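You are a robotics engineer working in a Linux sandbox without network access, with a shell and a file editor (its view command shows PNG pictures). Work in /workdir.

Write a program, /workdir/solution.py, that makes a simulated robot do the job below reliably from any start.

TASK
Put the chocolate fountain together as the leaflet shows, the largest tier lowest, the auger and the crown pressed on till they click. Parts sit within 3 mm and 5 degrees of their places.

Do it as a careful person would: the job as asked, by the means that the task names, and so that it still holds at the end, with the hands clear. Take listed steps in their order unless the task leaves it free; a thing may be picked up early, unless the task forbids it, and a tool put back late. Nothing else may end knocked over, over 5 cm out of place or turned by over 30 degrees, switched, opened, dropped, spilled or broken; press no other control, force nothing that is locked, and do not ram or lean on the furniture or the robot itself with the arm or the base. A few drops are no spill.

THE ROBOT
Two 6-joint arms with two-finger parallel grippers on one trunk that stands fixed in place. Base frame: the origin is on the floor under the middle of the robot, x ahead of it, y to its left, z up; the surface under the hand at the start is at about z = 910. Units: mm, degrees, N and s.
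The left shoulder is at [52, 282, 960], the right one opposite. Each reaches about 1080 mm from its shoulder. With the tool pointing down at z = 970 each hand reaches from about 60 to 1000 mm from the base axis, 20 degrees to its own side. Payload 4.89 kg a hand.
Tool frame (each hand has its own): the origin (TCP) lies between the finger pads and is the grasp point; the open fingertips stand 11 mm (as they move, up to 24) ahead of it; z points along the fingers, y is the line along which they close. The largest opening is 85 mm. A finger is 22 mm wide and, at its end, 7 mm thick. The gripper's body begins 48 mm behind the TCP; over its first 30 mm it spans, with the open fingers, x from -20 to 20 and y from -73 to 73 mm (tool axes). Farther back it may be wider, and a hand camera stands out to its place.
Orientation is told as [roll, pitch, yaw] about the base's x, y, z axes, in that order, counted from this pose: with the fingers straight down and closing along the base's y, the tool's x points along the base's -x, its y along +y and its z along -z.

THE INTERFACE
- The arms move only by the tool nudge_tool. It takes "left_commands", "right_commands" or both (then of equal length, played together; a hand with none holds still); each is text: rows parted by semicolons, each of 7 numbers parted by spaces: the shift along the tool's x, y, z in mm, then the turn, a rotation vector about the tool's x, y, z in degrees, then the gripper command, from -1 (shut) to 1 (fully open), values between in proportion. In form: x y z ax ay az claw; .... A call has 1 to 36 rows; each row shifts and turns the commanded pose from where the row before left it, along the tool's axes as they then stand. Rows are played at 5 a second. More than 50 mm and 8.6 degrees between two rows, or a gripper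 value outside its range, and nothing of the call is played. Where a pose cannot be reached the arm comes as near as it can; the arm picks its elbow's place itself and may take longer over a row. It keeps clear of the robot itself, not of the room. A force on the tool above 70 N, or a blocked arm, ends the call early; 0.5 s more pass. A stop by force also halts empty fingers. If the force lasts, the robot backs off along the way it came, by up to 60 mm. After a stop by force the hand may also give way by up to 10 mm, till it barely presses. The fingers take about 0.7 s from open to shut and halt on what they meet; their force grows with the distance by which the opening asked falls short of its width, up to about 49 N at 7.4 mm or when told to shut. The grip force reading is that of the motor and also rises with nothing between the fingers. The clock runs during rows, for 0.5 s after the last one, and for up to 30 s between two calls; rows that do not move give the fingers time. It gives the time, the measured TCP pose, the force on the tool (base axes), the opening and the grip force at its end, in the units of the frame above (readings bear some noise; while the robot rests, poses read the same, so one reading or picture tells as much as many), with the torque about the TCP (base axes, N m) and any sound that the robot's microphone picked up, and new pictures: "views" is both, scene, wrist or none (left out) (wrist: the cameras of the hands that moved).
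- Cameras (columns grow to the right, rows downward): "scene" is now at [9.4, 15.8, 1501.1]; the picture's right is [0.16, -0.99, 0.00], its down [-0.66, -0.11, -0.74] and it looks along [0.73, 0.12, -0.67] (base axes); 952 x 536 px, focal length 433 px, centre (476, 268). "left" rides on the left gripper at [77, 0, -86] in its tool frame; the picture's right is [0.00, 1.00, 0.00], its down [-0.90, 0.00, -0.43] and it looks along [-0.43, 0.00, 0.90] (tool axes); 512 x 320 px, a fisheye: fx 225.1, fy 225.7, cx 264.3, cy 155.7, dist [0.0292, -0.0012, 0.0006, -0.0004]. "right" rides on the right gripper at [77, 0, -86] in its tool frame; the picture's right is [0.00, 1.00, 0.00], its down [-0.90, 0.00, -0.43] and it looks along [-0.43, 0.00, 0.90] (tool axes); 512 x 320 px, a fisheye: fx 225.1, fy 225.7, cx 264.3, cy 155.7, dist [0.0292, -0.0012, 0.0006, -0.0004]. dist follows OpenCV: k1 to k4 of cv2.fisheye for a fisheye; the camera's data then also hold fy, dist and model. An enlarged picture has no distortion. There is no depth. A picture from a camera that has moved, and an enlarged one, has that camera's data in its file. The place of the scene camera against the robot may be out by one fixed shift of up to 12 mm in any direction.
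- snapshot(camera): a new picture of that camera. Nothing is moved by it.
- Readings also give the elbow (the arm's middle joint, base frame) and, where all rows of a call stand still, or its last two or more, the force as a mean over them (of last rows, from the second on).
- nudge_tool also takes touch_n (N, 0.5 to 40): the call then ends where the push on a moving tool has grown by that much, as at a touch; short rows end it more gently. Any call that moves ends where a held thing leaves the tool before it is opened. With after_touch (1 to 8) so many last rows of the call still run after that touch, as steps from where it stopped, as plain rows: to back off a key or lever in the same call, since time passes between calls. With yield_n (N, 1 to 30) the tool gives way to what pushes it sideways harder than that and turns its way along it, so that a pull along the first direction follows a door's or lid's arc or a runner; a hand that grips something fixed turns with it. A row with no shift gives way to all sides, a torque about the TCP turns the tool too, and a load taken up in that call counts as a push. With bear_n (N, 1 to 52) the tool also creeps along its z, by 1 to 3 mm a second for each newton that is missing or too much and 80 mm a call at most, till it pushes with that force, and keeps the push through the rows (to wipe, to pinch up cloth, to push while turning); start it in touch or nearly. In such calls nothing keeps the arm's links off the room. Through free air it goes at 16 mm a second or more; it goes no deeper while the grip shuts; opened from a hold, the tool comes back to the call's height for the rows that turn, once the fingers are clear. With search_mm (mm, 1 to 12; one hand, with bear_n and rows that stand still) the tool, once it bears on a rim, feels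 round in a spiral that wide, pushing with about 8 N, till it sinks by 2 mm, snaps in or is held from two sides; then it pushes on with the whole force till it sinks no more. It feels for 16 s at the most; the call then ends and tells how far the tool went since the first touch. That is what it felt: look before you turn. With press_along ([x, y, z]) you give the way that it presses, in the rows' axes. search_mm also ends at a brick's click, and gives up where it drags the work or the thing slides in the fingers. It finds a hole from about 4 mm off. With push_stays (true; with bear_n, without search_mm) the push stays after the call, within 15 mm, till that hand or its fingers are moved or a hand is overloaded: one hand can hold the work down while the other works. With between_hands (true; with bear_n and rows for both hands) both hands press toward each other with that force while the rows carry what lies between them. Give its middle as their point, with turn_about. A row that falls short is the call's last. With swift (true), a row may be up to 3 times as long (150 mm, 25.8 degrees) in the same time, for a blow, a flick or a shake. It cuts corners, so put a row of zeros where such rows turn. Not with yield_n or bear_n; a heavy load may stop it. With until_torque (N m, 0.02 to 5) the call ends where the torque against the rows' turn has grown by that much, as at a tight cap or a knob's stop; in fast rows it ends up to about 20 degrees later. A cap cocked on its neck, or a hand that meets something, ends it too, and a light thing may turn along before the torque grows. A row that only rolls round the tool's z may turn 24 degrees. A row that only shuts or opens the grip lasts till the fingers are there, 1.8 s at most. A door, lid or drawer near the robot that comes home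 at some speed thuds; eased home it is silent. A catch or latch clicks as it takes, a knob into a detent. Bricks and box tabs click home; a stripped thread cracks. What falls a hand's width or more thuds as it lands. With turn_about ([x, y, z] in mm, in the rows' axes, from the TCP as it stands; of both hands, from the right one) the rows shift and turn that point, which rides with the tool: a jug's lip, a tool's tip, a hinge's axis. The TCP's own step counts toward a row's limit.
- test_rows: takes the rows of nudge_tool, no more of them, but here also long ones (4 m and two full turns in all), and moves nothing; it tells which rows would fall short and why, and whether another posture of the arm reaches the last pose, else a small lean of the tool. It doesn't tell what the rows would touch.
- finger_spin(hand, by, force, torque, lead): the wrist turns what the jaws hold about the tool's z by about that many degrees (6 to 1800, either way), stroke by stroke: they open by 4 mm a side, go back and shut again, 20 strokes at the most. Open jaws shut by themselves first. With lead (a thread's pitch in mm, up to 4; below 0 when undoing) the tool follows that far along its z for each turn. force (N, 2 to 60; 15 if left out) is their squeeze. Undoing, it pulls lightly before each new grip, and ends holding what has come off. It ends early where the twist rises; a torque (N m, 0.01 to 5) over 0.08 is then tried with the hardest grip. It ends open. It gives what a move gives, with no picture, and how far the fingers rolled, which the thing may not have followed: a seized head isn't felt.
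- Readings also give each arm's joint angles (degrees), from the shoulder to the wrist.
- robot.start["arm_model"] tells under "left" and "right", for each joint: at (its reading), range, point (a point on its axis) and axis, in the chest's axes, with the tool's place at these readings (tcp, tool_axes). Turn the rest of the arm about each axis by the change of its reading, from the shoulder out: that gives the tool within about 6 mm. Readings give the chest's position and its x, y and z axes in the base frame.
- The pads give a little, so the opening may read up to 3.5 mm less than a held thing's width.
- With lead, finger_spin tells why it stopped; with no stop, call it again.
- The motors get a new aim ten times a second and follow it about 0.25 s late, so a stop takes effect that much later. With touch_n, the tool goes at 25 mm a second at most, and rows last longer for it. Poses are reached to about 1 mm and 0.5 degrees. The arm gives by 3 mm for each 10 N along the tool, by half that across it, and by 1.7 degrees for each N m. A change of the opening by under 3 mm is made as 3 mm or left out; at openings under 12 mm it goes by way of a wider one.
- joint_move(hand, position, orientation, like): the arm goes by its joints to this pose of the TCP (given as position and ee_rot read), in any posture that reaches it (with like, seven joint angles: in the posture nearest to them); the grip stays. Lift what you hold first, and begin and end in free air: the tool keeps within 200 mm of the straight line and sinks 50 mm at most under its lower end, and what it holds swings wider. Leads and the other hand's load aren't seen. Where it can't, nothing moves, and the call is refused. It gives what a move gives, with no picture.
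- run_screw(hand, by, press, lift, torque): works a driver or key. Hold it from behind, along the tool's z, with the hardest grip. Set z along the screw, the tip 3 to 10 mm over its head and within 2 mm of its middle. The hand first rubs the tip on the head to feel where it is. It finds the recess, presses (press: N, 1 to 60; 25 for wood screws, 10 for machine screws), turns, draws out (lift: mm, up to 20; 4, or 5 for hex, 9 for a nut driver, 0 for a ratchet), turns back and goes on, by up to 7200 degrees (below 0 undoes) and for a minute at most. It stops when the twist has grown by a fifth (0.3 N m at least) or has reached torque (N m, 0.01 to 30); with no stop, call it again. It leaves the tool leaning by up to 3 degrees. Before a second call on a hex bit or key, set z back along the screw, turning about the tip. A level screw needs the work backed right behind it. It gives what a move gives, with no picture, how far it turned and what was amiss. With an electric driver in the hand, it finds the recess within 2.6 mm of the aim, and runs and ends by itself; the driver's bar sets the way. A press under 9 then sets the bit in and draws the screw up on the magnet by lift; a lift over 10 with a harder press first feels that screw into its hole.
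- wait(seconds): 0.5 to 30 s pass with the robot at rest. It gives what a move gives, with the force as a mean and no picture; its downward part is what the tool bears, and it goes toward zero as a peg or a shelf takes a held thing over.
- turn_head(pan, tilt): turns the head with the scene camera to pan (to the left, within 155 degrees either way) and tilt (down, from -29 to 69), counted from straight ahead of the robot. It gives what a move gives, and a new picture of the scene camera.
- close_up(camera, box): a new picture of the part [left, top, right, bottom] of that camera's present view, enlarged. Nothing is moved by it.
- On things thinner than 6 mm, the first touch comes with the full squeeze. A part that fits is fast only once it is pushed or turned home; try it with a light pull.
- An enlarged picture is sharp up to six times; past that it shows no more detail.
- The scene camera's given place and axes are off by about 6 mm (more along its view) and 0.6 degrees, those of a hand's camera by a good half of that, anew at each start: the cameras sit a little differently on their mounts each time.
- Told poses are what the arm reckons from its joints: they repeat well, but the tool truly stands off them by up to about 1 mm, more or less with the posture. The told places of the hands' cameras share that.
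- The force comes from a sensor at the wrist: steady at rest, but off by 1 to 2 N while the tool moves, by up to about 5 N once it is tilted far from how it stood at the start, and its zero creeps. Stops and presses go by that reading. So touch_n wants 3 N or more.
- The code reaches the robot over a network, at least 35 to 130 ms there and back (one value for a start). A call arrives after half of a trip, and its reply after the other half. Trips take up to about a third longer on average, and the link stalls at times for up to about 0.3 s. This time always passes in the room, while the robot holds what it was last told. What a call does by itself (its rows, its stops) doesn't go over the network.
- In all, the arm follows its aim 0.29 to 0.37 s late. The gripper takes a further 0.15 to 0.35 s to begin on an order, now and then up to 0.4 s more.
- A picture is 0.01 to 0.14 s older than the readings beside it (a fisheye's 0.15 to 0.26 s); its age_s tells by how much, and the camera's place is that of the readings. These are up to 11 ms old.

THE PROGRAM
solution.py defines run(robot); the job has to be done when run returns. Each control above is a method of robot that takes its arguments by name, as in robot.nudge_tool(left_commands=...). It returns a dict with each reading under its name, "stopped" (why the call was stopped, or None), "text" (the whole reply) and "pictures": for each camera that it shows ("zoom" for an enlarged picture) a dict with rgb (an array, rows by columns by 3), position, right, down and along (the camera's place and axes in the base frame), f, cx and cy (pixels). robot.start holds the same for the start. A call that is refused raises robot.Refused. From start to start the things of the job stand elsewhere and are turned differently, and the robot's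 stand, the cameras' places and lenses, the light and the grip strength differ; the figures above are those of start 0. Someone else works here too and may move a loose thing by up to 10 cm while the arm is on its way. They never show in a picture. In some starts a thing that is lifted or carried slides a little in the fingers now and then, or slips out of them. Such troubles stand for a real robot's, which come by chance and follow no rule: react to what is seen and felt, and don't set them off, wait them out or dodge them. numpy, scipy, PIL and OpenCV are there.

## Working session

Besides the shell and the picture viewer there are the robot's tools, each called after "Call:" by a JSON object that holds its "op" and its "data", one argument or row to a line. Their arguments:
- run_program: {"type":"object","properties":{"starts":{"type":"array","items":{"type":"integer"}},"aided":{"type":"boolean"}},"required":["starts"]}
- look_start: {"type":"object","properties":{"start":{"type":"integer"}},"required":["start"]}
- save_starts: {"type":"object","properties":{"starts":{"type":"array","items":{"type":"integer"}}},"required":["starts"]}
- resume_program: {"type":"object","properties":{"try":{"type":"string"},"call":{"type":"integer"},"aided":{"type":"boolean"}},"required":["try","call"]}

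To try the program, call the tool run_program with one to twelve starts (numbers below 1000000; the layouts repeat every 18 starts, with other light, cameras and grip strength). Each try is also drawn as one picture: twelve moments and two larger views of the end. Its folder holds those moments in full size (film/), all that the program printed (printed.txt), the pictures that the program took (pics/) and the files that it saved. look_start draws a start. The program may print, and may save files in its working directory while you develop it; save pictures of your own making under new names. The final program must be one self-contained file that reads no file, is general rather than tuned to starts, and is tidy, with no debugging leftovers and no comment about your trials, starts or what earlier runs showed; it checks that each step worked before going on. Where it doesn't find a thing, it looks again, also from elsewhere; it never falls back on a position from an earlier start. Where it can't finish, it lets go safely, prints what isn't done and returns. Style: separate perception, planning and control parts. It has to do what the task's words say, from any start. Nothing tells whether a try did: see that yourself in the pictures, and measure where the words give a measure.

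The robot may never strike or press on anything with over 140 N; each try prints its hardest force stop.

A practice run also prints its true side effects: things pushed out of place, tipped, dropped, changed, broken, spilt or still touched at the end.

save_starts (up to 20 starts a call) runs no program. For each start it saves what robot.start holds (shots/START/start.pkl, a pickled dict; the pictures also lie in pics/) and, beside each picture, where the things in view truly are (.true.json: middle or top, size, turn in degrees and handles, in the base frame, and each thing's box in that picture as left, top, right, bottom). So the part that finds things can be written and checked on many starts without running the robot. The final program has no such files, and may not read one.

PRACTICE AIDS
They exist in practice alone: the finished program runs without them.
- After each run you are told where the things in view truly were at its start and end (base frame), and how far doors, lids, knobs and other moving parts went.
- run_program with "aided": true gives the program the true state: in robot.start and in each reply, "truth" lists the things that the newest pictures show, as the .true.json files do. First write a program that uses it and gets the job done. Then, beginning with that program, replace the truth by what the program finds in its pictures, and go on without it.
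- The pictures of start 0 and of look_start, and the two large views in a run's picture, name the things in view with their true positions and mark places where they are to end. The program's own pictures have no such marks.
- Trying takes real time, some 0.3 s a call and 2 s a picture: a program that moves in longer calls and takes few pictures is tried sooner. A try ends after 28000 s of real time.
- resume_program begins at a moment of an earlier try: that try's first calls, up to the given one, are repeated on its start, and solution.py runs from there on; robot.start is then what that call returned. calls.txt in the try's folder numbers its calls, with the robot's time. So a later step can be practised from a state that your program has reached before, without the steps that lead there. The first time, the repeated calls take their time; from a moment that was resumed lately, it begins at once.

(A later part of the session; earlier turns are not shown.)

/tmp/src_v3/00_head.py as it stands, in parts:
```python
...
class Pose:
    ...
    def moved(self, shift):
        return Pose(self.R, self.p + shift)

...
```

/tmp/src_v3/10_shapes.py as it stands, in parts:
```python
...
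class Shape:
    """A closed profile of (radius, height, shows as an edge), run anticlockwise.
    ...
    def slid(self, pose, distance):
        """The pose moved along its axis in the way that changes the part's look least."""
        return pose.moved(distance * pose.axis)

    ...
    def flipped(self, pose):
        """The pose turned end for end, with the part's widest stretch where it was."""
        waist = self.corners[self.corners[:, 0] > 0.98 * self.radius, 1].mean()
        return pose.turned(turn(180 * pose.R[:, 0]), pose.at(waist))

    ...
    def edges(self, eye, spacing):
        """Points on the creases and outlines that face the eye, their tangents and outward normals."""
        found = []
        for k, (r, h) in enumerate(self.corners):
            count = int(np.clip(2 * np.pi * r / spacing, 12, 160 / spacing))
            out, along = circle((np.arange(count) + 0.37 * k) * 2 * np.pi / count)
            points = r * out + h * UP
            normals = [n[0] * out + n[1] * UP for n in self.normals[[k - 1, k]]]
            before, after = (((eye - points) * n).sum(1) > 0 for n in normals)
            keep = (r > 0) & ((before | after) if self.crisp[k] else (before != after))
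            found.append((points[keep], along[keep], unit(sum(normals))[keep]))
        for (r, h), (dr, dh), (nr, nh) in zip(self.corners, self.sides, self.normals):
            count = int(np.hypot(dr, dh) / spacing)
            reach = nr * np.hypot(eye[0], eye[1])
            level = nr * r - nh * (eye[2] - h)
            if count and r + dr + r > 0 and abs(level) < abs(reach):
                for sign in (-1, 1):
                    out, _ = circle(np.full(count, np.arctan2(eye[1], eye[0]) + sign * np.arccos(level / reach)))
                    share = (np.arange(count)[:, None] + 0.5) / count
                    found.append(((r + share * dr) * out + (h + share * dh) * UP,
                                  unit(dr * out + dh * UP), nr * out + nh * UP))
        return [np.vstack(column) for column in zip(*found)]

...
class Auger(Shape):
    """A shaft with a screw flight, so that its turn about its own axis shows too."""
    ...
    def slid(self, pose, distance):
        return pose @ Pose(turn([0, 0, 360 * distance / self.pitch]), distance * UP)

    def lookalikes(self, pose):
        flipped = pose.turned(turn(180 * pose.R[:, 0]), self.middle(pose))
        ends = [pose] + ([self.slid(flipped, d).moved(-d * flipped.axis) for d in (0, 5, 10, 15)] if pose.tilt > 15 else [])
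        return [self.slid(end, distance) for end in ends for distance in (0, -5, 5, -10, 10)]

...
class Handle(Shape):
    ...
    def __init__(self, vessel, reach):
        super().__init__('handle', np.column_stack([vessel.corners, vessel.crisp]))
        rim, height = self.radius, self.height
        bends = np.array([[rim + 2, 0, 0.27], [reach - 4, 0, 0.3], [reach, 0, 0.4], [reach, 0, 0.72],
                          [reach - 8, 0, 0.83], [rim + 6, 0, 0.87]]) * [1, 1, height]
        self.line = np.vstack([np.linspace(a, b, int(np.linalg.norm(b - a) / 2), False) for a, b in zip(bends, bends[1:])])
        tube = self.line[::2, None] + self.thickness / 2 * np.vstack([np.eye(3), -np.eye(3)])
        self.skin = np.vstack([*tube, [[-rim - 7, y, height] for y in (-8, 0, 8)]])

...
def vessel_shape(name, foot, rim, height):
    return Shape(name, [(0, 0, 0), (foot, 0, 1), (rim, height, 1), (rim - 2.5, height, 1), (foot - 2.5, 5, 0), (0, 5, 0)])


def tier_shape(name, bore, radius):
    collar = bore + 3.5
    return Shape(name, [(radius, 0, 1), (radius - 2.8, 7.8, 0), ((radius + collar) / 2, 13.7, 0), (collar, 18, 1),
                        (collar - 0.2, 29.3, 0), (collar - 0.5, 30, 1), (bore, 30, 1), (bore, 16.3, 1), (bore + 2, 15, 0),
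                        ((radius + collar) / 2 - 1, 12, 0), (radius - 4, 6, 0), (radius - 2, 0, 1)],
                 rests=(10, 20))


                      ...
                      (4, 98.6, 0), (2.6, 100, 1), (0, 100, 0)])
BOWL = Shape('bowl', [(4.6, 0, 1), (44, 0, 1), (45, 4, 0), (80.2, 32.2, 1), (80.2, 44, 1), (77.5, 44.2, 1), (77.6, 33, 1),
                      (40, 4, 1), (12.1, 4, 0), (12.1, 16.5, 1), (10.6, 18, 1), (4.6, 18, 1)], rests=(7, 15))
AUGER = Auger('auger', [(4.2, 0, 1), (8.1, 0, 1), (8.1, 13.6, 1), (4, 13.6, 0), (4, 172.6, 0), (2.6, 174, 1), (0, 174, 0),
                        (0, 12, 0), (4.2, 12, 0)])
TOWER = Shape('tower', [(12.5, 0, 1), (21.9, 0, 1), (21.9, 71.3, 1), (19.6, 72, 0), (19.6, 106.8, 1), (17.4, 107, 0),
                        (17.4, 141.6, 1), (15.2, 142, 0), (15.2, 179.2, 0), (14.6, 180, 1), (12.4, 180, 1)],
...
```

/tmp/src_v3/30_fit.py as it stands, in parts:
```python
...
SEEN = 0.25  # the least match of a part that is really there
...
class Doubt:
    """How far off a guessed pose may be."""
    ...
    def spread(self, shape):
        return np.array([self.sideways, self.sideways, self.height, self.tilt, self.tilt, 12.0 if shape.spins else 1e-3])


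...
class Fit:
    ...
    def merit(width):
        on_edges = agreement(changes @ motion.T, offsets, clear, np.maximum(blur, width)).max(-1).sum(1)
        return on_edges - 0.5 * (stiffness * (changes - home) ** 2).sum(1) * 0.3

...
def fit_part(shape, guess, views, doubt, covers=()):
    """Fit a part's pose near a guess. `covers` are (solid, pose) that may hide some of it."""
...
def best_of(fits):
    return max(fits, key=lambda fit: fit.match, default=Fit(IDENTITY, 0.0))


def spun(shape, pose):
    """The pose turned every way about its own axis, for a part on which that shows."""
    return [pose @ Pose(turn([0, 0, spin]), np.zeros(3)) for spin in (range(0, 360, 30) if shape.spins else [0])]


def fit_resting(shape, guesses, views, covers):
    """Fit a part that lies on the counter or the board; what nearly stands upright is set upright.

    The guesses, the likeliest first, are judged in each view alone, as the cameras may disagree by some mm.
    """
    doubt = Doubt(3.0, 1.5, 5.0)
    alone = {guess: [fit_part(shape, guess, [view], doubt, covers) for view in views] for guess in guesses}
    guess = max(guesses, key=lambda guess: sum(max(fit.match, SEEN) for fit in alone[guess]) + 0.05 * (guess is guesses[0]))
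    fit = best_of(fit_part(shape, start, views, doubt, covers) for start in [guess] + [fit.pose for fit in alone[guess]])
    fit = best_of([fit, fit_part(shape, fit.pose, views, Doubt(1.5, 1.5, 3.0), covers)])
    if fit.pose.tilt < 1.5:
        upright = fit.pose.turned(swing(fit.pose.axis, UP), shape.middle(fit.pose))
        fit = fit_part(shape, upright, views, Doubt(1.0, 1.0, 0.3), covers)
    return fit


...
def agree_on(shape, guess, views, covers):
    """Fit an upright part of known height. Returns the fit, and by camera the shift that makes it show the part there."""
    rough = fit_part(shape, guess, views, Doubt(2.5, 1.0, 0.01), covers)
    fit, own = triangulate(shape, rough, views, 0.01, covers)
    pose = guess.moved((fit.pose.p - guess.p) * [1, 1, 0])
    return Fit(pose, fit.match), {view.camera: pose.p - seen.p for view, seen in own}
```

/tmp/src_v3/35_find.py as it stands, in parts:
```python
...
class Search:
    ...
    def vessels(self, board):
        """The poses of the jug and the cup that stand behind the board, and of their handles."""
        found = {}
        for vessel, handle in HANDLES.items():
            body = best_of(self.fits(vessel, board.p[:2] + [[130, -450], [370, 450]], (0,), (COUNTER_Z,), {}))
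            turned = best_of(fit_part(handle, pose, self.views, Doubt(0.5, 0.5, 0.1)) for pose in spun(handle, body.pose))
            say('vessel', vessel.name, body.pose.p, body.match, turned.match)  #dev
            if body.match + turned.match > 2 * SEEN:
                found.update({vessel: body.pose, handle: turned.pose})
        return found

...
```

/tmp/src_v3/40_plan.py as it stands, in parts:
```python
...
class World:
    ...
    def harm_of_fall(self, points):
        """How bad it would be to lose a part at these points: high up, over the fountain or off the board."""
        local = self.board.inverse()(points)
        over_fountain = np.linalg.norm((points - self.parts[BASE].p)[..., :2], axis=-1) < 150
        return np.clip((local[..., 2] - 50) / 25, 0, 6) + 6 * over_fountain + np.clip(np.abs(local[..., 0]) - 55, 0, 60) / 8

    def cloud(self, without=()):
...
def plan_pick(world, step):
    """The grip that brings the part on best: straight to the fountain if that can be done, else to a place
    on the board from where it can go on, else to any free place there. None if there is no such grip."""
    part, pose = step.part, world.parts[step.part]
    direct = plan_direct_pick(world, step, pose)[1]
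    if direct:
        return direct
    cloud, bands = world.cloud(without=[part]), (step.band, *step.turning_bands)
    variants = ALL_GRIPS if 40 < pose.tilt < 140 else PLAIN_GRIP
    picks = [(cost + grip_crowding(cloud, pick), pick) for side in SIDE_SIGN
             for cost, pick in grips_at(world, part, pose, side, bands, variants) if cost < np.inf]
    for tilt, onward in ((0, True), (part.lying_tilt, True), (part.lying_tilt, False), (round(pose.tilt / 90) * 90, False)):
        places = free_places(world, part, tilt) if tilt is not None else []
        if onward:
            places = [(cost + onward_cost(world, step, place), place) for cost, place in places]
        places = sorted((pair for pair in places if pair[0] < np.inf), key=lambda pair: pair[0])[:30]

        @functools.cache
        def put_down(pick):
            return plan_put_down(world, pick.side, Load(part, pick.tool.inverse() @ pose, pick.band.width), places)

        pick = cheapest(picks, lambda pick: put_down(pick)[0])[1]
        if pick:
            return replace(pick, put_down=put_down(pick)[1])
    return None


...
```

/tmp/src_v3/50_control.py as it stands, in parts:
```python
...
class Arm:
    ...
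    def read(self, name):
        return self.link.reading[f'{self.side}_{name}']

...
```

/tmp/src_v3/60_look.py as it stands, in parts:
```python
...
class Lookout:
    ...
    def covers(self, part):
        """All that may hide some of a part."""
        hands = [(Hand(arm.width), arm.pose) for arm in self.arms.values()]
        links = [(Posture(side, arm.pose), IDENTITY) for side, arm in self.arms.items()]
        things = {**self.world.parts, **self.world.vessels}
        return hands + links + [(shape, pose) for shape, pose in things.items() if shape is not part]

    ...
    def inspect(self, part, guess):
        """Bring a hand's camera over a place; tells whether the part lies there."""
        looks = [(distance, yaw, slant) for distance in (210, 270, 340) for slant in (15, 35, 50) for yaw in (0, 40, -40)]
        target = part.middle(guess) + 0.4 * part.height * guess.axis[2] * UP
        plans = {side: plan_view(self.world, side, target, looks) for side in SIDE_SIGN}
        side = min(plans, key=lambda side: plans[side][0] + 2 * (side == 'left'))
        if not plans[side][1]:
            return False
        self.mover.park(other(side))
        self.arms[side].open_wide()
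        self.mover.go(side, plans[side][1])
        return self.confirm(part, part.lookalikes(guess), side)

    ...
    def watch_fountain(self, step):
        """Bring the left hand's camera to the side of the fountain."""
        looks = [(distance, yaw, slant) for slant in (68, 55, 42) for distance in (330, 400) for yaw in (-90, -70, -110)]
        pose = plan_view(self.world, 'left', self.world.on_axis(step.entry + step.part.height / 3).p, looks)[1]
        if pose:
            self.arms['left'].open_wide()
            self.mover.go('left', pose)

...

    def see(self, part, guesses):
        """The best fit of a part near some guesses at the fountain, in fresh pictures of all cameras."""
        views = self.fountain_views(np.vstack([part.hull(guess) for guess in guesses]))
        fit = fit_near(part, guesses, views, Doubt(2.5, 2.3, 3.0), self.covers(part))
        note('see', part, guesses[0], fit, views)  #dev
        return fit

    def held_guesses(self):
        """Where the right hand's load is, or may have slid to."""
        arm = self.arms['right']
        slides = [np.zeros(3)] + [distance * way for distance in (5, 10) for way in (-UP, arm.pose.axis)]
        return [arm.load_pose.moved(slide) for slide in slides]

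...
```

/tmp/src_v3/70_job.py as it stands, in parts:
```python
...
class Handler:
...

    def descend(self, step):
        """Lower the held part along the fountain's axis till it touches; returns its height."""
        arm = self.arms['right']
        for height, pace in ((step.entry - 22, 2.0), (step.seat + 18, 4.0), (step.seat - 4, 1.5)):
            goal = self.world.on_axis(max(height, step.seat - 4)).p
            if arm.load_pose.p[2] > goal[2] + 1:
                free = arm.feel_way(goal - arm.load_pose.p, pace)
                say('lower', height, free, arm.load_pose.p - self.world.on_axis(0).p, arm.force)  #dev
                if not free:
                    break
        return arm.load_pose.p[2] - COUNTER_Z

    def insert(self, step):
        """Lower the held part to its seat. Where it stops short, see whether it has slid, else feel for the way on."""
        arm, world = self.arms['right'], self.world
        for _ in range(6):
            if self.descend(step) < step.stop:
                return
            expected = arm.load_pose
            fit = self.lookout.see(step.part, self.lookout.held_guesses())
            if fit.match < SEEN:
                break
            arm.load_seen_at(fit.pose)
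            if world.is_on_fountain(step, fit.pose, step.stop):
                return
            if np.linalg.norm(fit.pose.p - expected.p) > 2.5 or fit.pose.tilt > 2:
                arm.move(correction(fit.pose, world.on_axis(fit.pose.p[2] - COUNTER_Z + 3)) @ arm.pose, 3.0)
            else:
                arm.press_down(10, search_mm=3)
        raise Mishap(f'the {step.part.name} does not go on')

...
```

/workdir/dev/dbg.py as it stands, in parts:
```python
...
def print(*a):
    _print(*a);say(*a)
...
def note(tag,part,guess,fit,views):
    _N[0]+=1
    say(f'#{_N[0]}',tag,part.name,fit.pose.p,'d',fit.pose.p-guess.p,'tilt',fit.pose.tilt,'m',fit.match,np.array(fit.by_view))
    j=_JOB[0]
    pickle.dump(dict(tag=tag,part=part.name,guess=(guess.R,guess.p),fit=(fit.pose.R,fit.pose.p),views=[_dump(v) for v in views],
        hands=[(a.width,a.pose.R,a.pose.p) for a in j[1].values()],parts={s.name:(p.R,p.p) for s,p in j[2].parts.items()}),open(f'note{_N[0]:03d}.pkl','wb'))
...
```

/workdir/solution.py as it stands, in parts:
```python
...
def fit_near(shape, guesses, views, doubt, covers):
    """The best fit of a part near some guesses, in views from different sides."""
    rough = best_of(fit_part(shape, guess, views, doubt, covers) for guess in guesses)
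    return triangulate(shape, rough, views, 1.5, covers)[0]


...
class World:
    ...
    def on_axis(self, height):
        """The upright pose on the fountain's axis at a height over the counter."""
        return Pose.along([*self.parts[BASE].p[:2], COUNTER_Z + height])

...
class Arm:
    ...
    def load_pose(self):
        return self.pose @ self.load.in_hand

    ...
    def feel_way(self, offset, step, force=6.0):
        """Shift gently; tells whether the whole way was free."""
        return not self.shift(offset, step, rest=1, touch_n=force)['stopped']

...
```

```bash
cd /workdir && python3 - <<'E'
def sub(f,a,b):
    s=open('src/'+f).read()
    assert s.count(a)==1,(f,a,s.count(a))
    open('src/'+f,'w').write(s.replace(a,b))
sub('10_shapes.py',"""        ends = [pose] + ([self.slid(flipped, d).moved(-d * flipped.axis) for d in (0, 5, 10, 15)] if pose.tilt > 15 else [])
""","""        ends = [pose] + [self.slid(flipped, d).moved(-d * flipped.axis) for d in (0, 5, 10, 15) if pose.tilt > 15]
""")
sub('10_shapes.py',"""        self.line = np.vstack([np.linspace(a, b, int(np.linalg.norm(b - a) / 2), False) for a, b in zip(bends, bends[1:])])
""","""        self.line = np.vstack([np.linspace(a, b, int(np.linalg.norm(b - a) / 2), False)
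                               for a, b in zip(bends, bends[1:])])
""")
sub('10_shapes.py',"""    return Shape(name, [(0, 0, 0), (foot, 0, 1), (rim, height, 1), (rim - 2.5, height, 1), (foot - 2.5, 5, 0), (0, 5, 0)])
""","""    return Shape(name, [(0, 0, 0), (foot, 0, 1), (rim, height, 1), (rim - 2.5, height, 1),
                        (foot - 2.5, 5, 0), (0, 5, 0)])
""")
sub('10_shapes.py',"""                        (collar - 0.2, 29.3, 0), (collar - 0.5, 30, 1), (bore, 30, 1), (bore, 16.3, 1), (bore + 2, 15, 0),
                        ((radius + collar) / 2 - 1, 12, 0), (radius - 4, 6, 0), (radius - 2, 0, 1)],
""","""                        (collar - 0.2, 29.3, 0), (collar - 0.5, 30, 1), (bore, 30, 1), (bore, 16.3, 1),
                        (bore + 2, 15, 0), ((radius + collar) / 2 - 1, 12, 0), (radius - 4, 6, 0), (radius - 2, 0, 1)],
""")
sub('10_shapes.py',"""BOWL = Shape('bowl', [(4.6, 0, 1), (44, 0, 1), (45, 4, 0), (80.2, 32.2, 1), (80.2, 44, 1), (77.5, 44.2, 1), (77.6, 33, 1),
                      (40, 4, 1), (12.1, 4, 0), (12.1, 16.5, 1), (10.6, 18, 1), (4.6, 18, 1)], rests=(7, 15))
""","""BOWL = Shape('bowl', [(4.6, 0, 1), (44, 0, 1), (45, 4, 0), (80.2, 32.2, 1), (80.2, 44, 1), (77.5, 44.2, 1),
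                      (77.6, 33, 1), (40, 4, 1), (12.1, 4, 0), (12.1, 16.5, 1), (10.6, 18, 1), (4.6, 18, 1)],
             rests=(7, 15))
""")
sub('10_shapes.py',"""AUGER = Auger('auger', [(4.2, 0, 1), (8.1, 0, 1), (8.1, 13.6, 1), (4, 13.6, 0), (4, 172.6, 0), (2.6, 174, 1), (0, 174, 0),
                        (0, 12, 0), (4.2, 12, 0)])
""","""AUGER = Auger('auger', [(4.2, 0, 1), (8.1, 0, 1), (8.1, 13.6, 1), (4, 13.6, 0), (4, 172.6, 0), (2.6, 174, 1),
                        (0, 174, 0), (0, 12, 0), (4.2, 12, 0)])
""")
sub('10_shapes.py',"if count and r + dr + r > 0 and","if count and r + dr / 2 > 0 and")
sub('30_fit.py',"""        return np.array([self.sideways, self.sideways, self.height, self.tilt, self.tilt, 12.0 if shape.spins else 1e-3])
""","""        spin = 12.0 if shape.spins else 1e-3
        return np.array([self.sideways, self.sideways, self.height, self.tilt, self.tilt, spin])
""")
sub('30_fit.py',"""    guess = max(guesses, key=lambda guess: sum(max(fit.match, SEEN) for fit in alone[guess]) + 0.05 * (guess is guesses[0]))
    fit = best_of(fit_part(shape, start, views, doubt, covers) for start in [guess] + [fit.pose for fit in alone[guess]])
""","""    merit = {guess: sum(max(fit.match, SEEN) for fit in fits) for guess, fits in alone.items()}
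    merit[guesses[0]] += 0.05
    best = max(merit, key=merit.get)
    starts = [best] + [fit.pose for fit in alone[best]]
    fit = best_of(fit_part(shape, start, views, doubt, covers) for start in starts)
""")
sub('30_fit.py','''    """Fit an upright part of known height. Returns the fit, and by camera the shift that makes it show the part there."""
''','''    """Fit an upright part of known height.

    Returns the fit, and by camera the shift that makes that camera show the part there.
    """
''')
sub('35_find.py',"""            turned = best_of(fit_part(handle, pose, self.views, Doubt(0.5, 0.5, 0.1)) for pose in spun(handle, body.pose))
""","""            turned = best_of(fit_part(handle, pose, self.views, Doubt(0.5, 0.5, 0.1))
                             for pose in spun(handle, body.pose))
""")
sub('40_plan.py',"""        return np.clip((local[..., 2] - 50) / 25, 0, 6) + 6 * over_fountain + np.clip(np.abs(local[..., 0]) - 55, 0, 60) / 8
""","""        height, off_board = np.clip(local[..., 2] - 50, 0, 150), np.clip(np.abs(local[..., 0]) - 55, 0, 60)
        return height / 25 + 6 * over_fountain + off_board / 8
""")
sub('40_plan.py',"""    for tilt, onward in ((0, True), (part.lying_tilt, True), (part.lying_tilt, False), (round(pose.tilt / 90) * 90, False)):
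""","""    present = round(pose.tilt / 90) * 90
    for tilt, onward in ((0, True), (part.lying_tilt, True), (part.lying_tilt, False), (present, False)):
""")
sub('60_look.py',"""        looks = [(distance, yaw, slant) for distance in (210, 270, 340) for slant in (15, 35, 50) for yaw in (0, 40, -40)]
""","""        looks = [(distance, yaw, slant)
                 for distance in (210, 270, 340) for slant in (15, 35, 50) for yaw in (0, 40, -40)]
""")
sub('60_look.py',"""        looks = [(distance, yaw, slant) for slant in (68, 55, 42) for distance in (330, 400) for yaw in (-90, -70, -110)]
""","""        looks = [(distance, yaw, slant)
                 for slant in (68, 55, 42) for distance in (330, 400) for yaw in (-90, -70, -110)]
""")
s=open('src/60_look.py').read()
print(s[s.index('    def see(self'):s.index('    def held_guesses')])
s=open('src/70_job.py').read()
print(s[s.index('    def descend(self'):s.index('    def insert')])
E
sed -n 125,137p src/30_fit.py
```

```text
    def see(self, part, guesses):
        """The best fit of a part near some guesses at the fountain, in fresh pictures of all cameras."""
        views = self.fountain_views(np.vstack([part.hull(guess) for guess in guesses]))
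        fit = fit_near(part, guesses, views, Doubt(2.5, 2.3, 3.0), self.covers(part))
        note('see', part, guesses[0], fit, views)  #dev
        return fit


    def descend(self, step):
        """Lower the held part along the fountain's axis till it touches; returns its height."""
        arm = self.arms['right']
        for height, pace in ((step.entry - 22, 2.0), (step.seat + 18, 4.0), (step.seat - 4, 1.5)):
            goal = self.world.on_axis(max(height, step.seat - 4)).p
            if arm.load_pose.p[2] > goal[2] + 1:
                free = arm.feel_way(goal - arm.load_pose.p, pace)
                say('lower', height, free, arm.load_pose.p - self.world.on_axis(0).p, arm.force)  #dev
                if not free:
                    break
        return arm.load_pose.p[2] - COUNTER_Z


            return Fit(guess, 0.0)
        columns = [np.concatenate(column) for column in zip(*filter(None, measured))]
        if not tries:
            break
        change = best_change(*columns, spread, -total, tries)
        total += change
        middle = shape.middle(pose)
        pose = pose.turned(turn(pose.R @ change[3:]), middle).moved(change[:3])
    motion, offsets, clear, blur, weights = columns
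    match = agreement(np.zeros(len(motion)), offsets, clear, blur).max(-1) @ weights / (weights.sum() + 20)
    return Fit(pose, float(match), tuple(agreement(np.zeros(len(m[0])), *m[1:4]).max(-1) @ m[4] / (m[4].sum() + 20) if m else 0 for m in measured))  #dev
    return Fit(pose, float(match))
```

```bash
cd /workdir && python3 - <<'E'
def sub(f,a,b):
    s=open('src/'+f).read()
    assert s.count(a)==1,(f,a,s.count(a))
    open('src/'+f,'w').write(s.replace(a,b))
sub('60_look.py',"""        fit = fit_near(part, guesses, views, Doubt(2.5, 2.3, 3.0), self.covers(part))
        note('see', part, guesses[0], fit, views)  #dev
        return fit
""","""        fit = fit_near(part, guesses, views, Doubt(2.5, 2.3, 3.0), self.covers(part))  #dev
        note('see', part, guesses[0], fit, views)  #dev
        return fit  #dev
        return fit_near(part, guesses, views, Doubt(2.5, 2.3, 3.0), self.covers(part))
""")
sub('70_job.py',"""            if arm.load_pose.p[2] > goal[2] + 1:
                free = arm.feel_way(goal - arm.load_pose.p, pace)
                say('lower', height, free, arm.load_pose.p - self.world.on_axis(0).p, arm.force)  #dev
                if not free:
                    break
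""","""            if arm.load_pose.p[2] > goal[2] + 1 and not arm.feel_way(goal - arm.load_pose.p, pace):
                break
        say('lowered', arm.load_pose.p - self.world.on_axis(0).p, arm.force)  #dev
""")
E
dev/build.sh && awk 'length > 120 {print FILENAME": "FNR": "length}' solution.py; grep -nE '\b(say|note)\(|_JOB|open\(|pickle|#dev' solution.py; grep -n '#' solution.py | grep -v '# ====' | cut -c1-140; cat dev/brief.sh; md5sum solution.py
```

```text
28:# Geometry
108:# The parts, as solids turned about their axes
359:# The robot's own shape
451:# Perception: pictures and calibration
589:# Perception: fitting a part's outline to the edges in pictures
592:SEEN = 0.25  # the least match of a part that is really there
798:# Perception: searching a picture for a part
1009:# Planning: the leaflet's steps and the ways to hold each part
1133:# Planning: room to move
1324:# Planning: grips
1482:# Control
1515:    give = np.array([0.2, 0.2, 0.42])  # mm for each N, in the tool's axes
1666:# Looking: keeping the knowledge of the counter true
1716:    # --- loose parts ----------------------------------------------------------
1750:    # --- at the fountain ------------------------------------------------------
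1807:    # --- after a mishap -------------------------------------------------------
1858:# Handling the parts
2021:# The job
#!/bin/bash
for d in "$@"; do echo "##### $d"; f=$d/log.txt; [ -f $f ] || f=$d/printed.txt; grep -E "${P:-attempt|STOPPED|lower.*False|Not done|together|pressed|put down|places|moved}" $f | grep -v "held thing left" | cut -c1-${W:-130}; done
777a4100a2f2009923d98f6c657be1c1  solution.py
```

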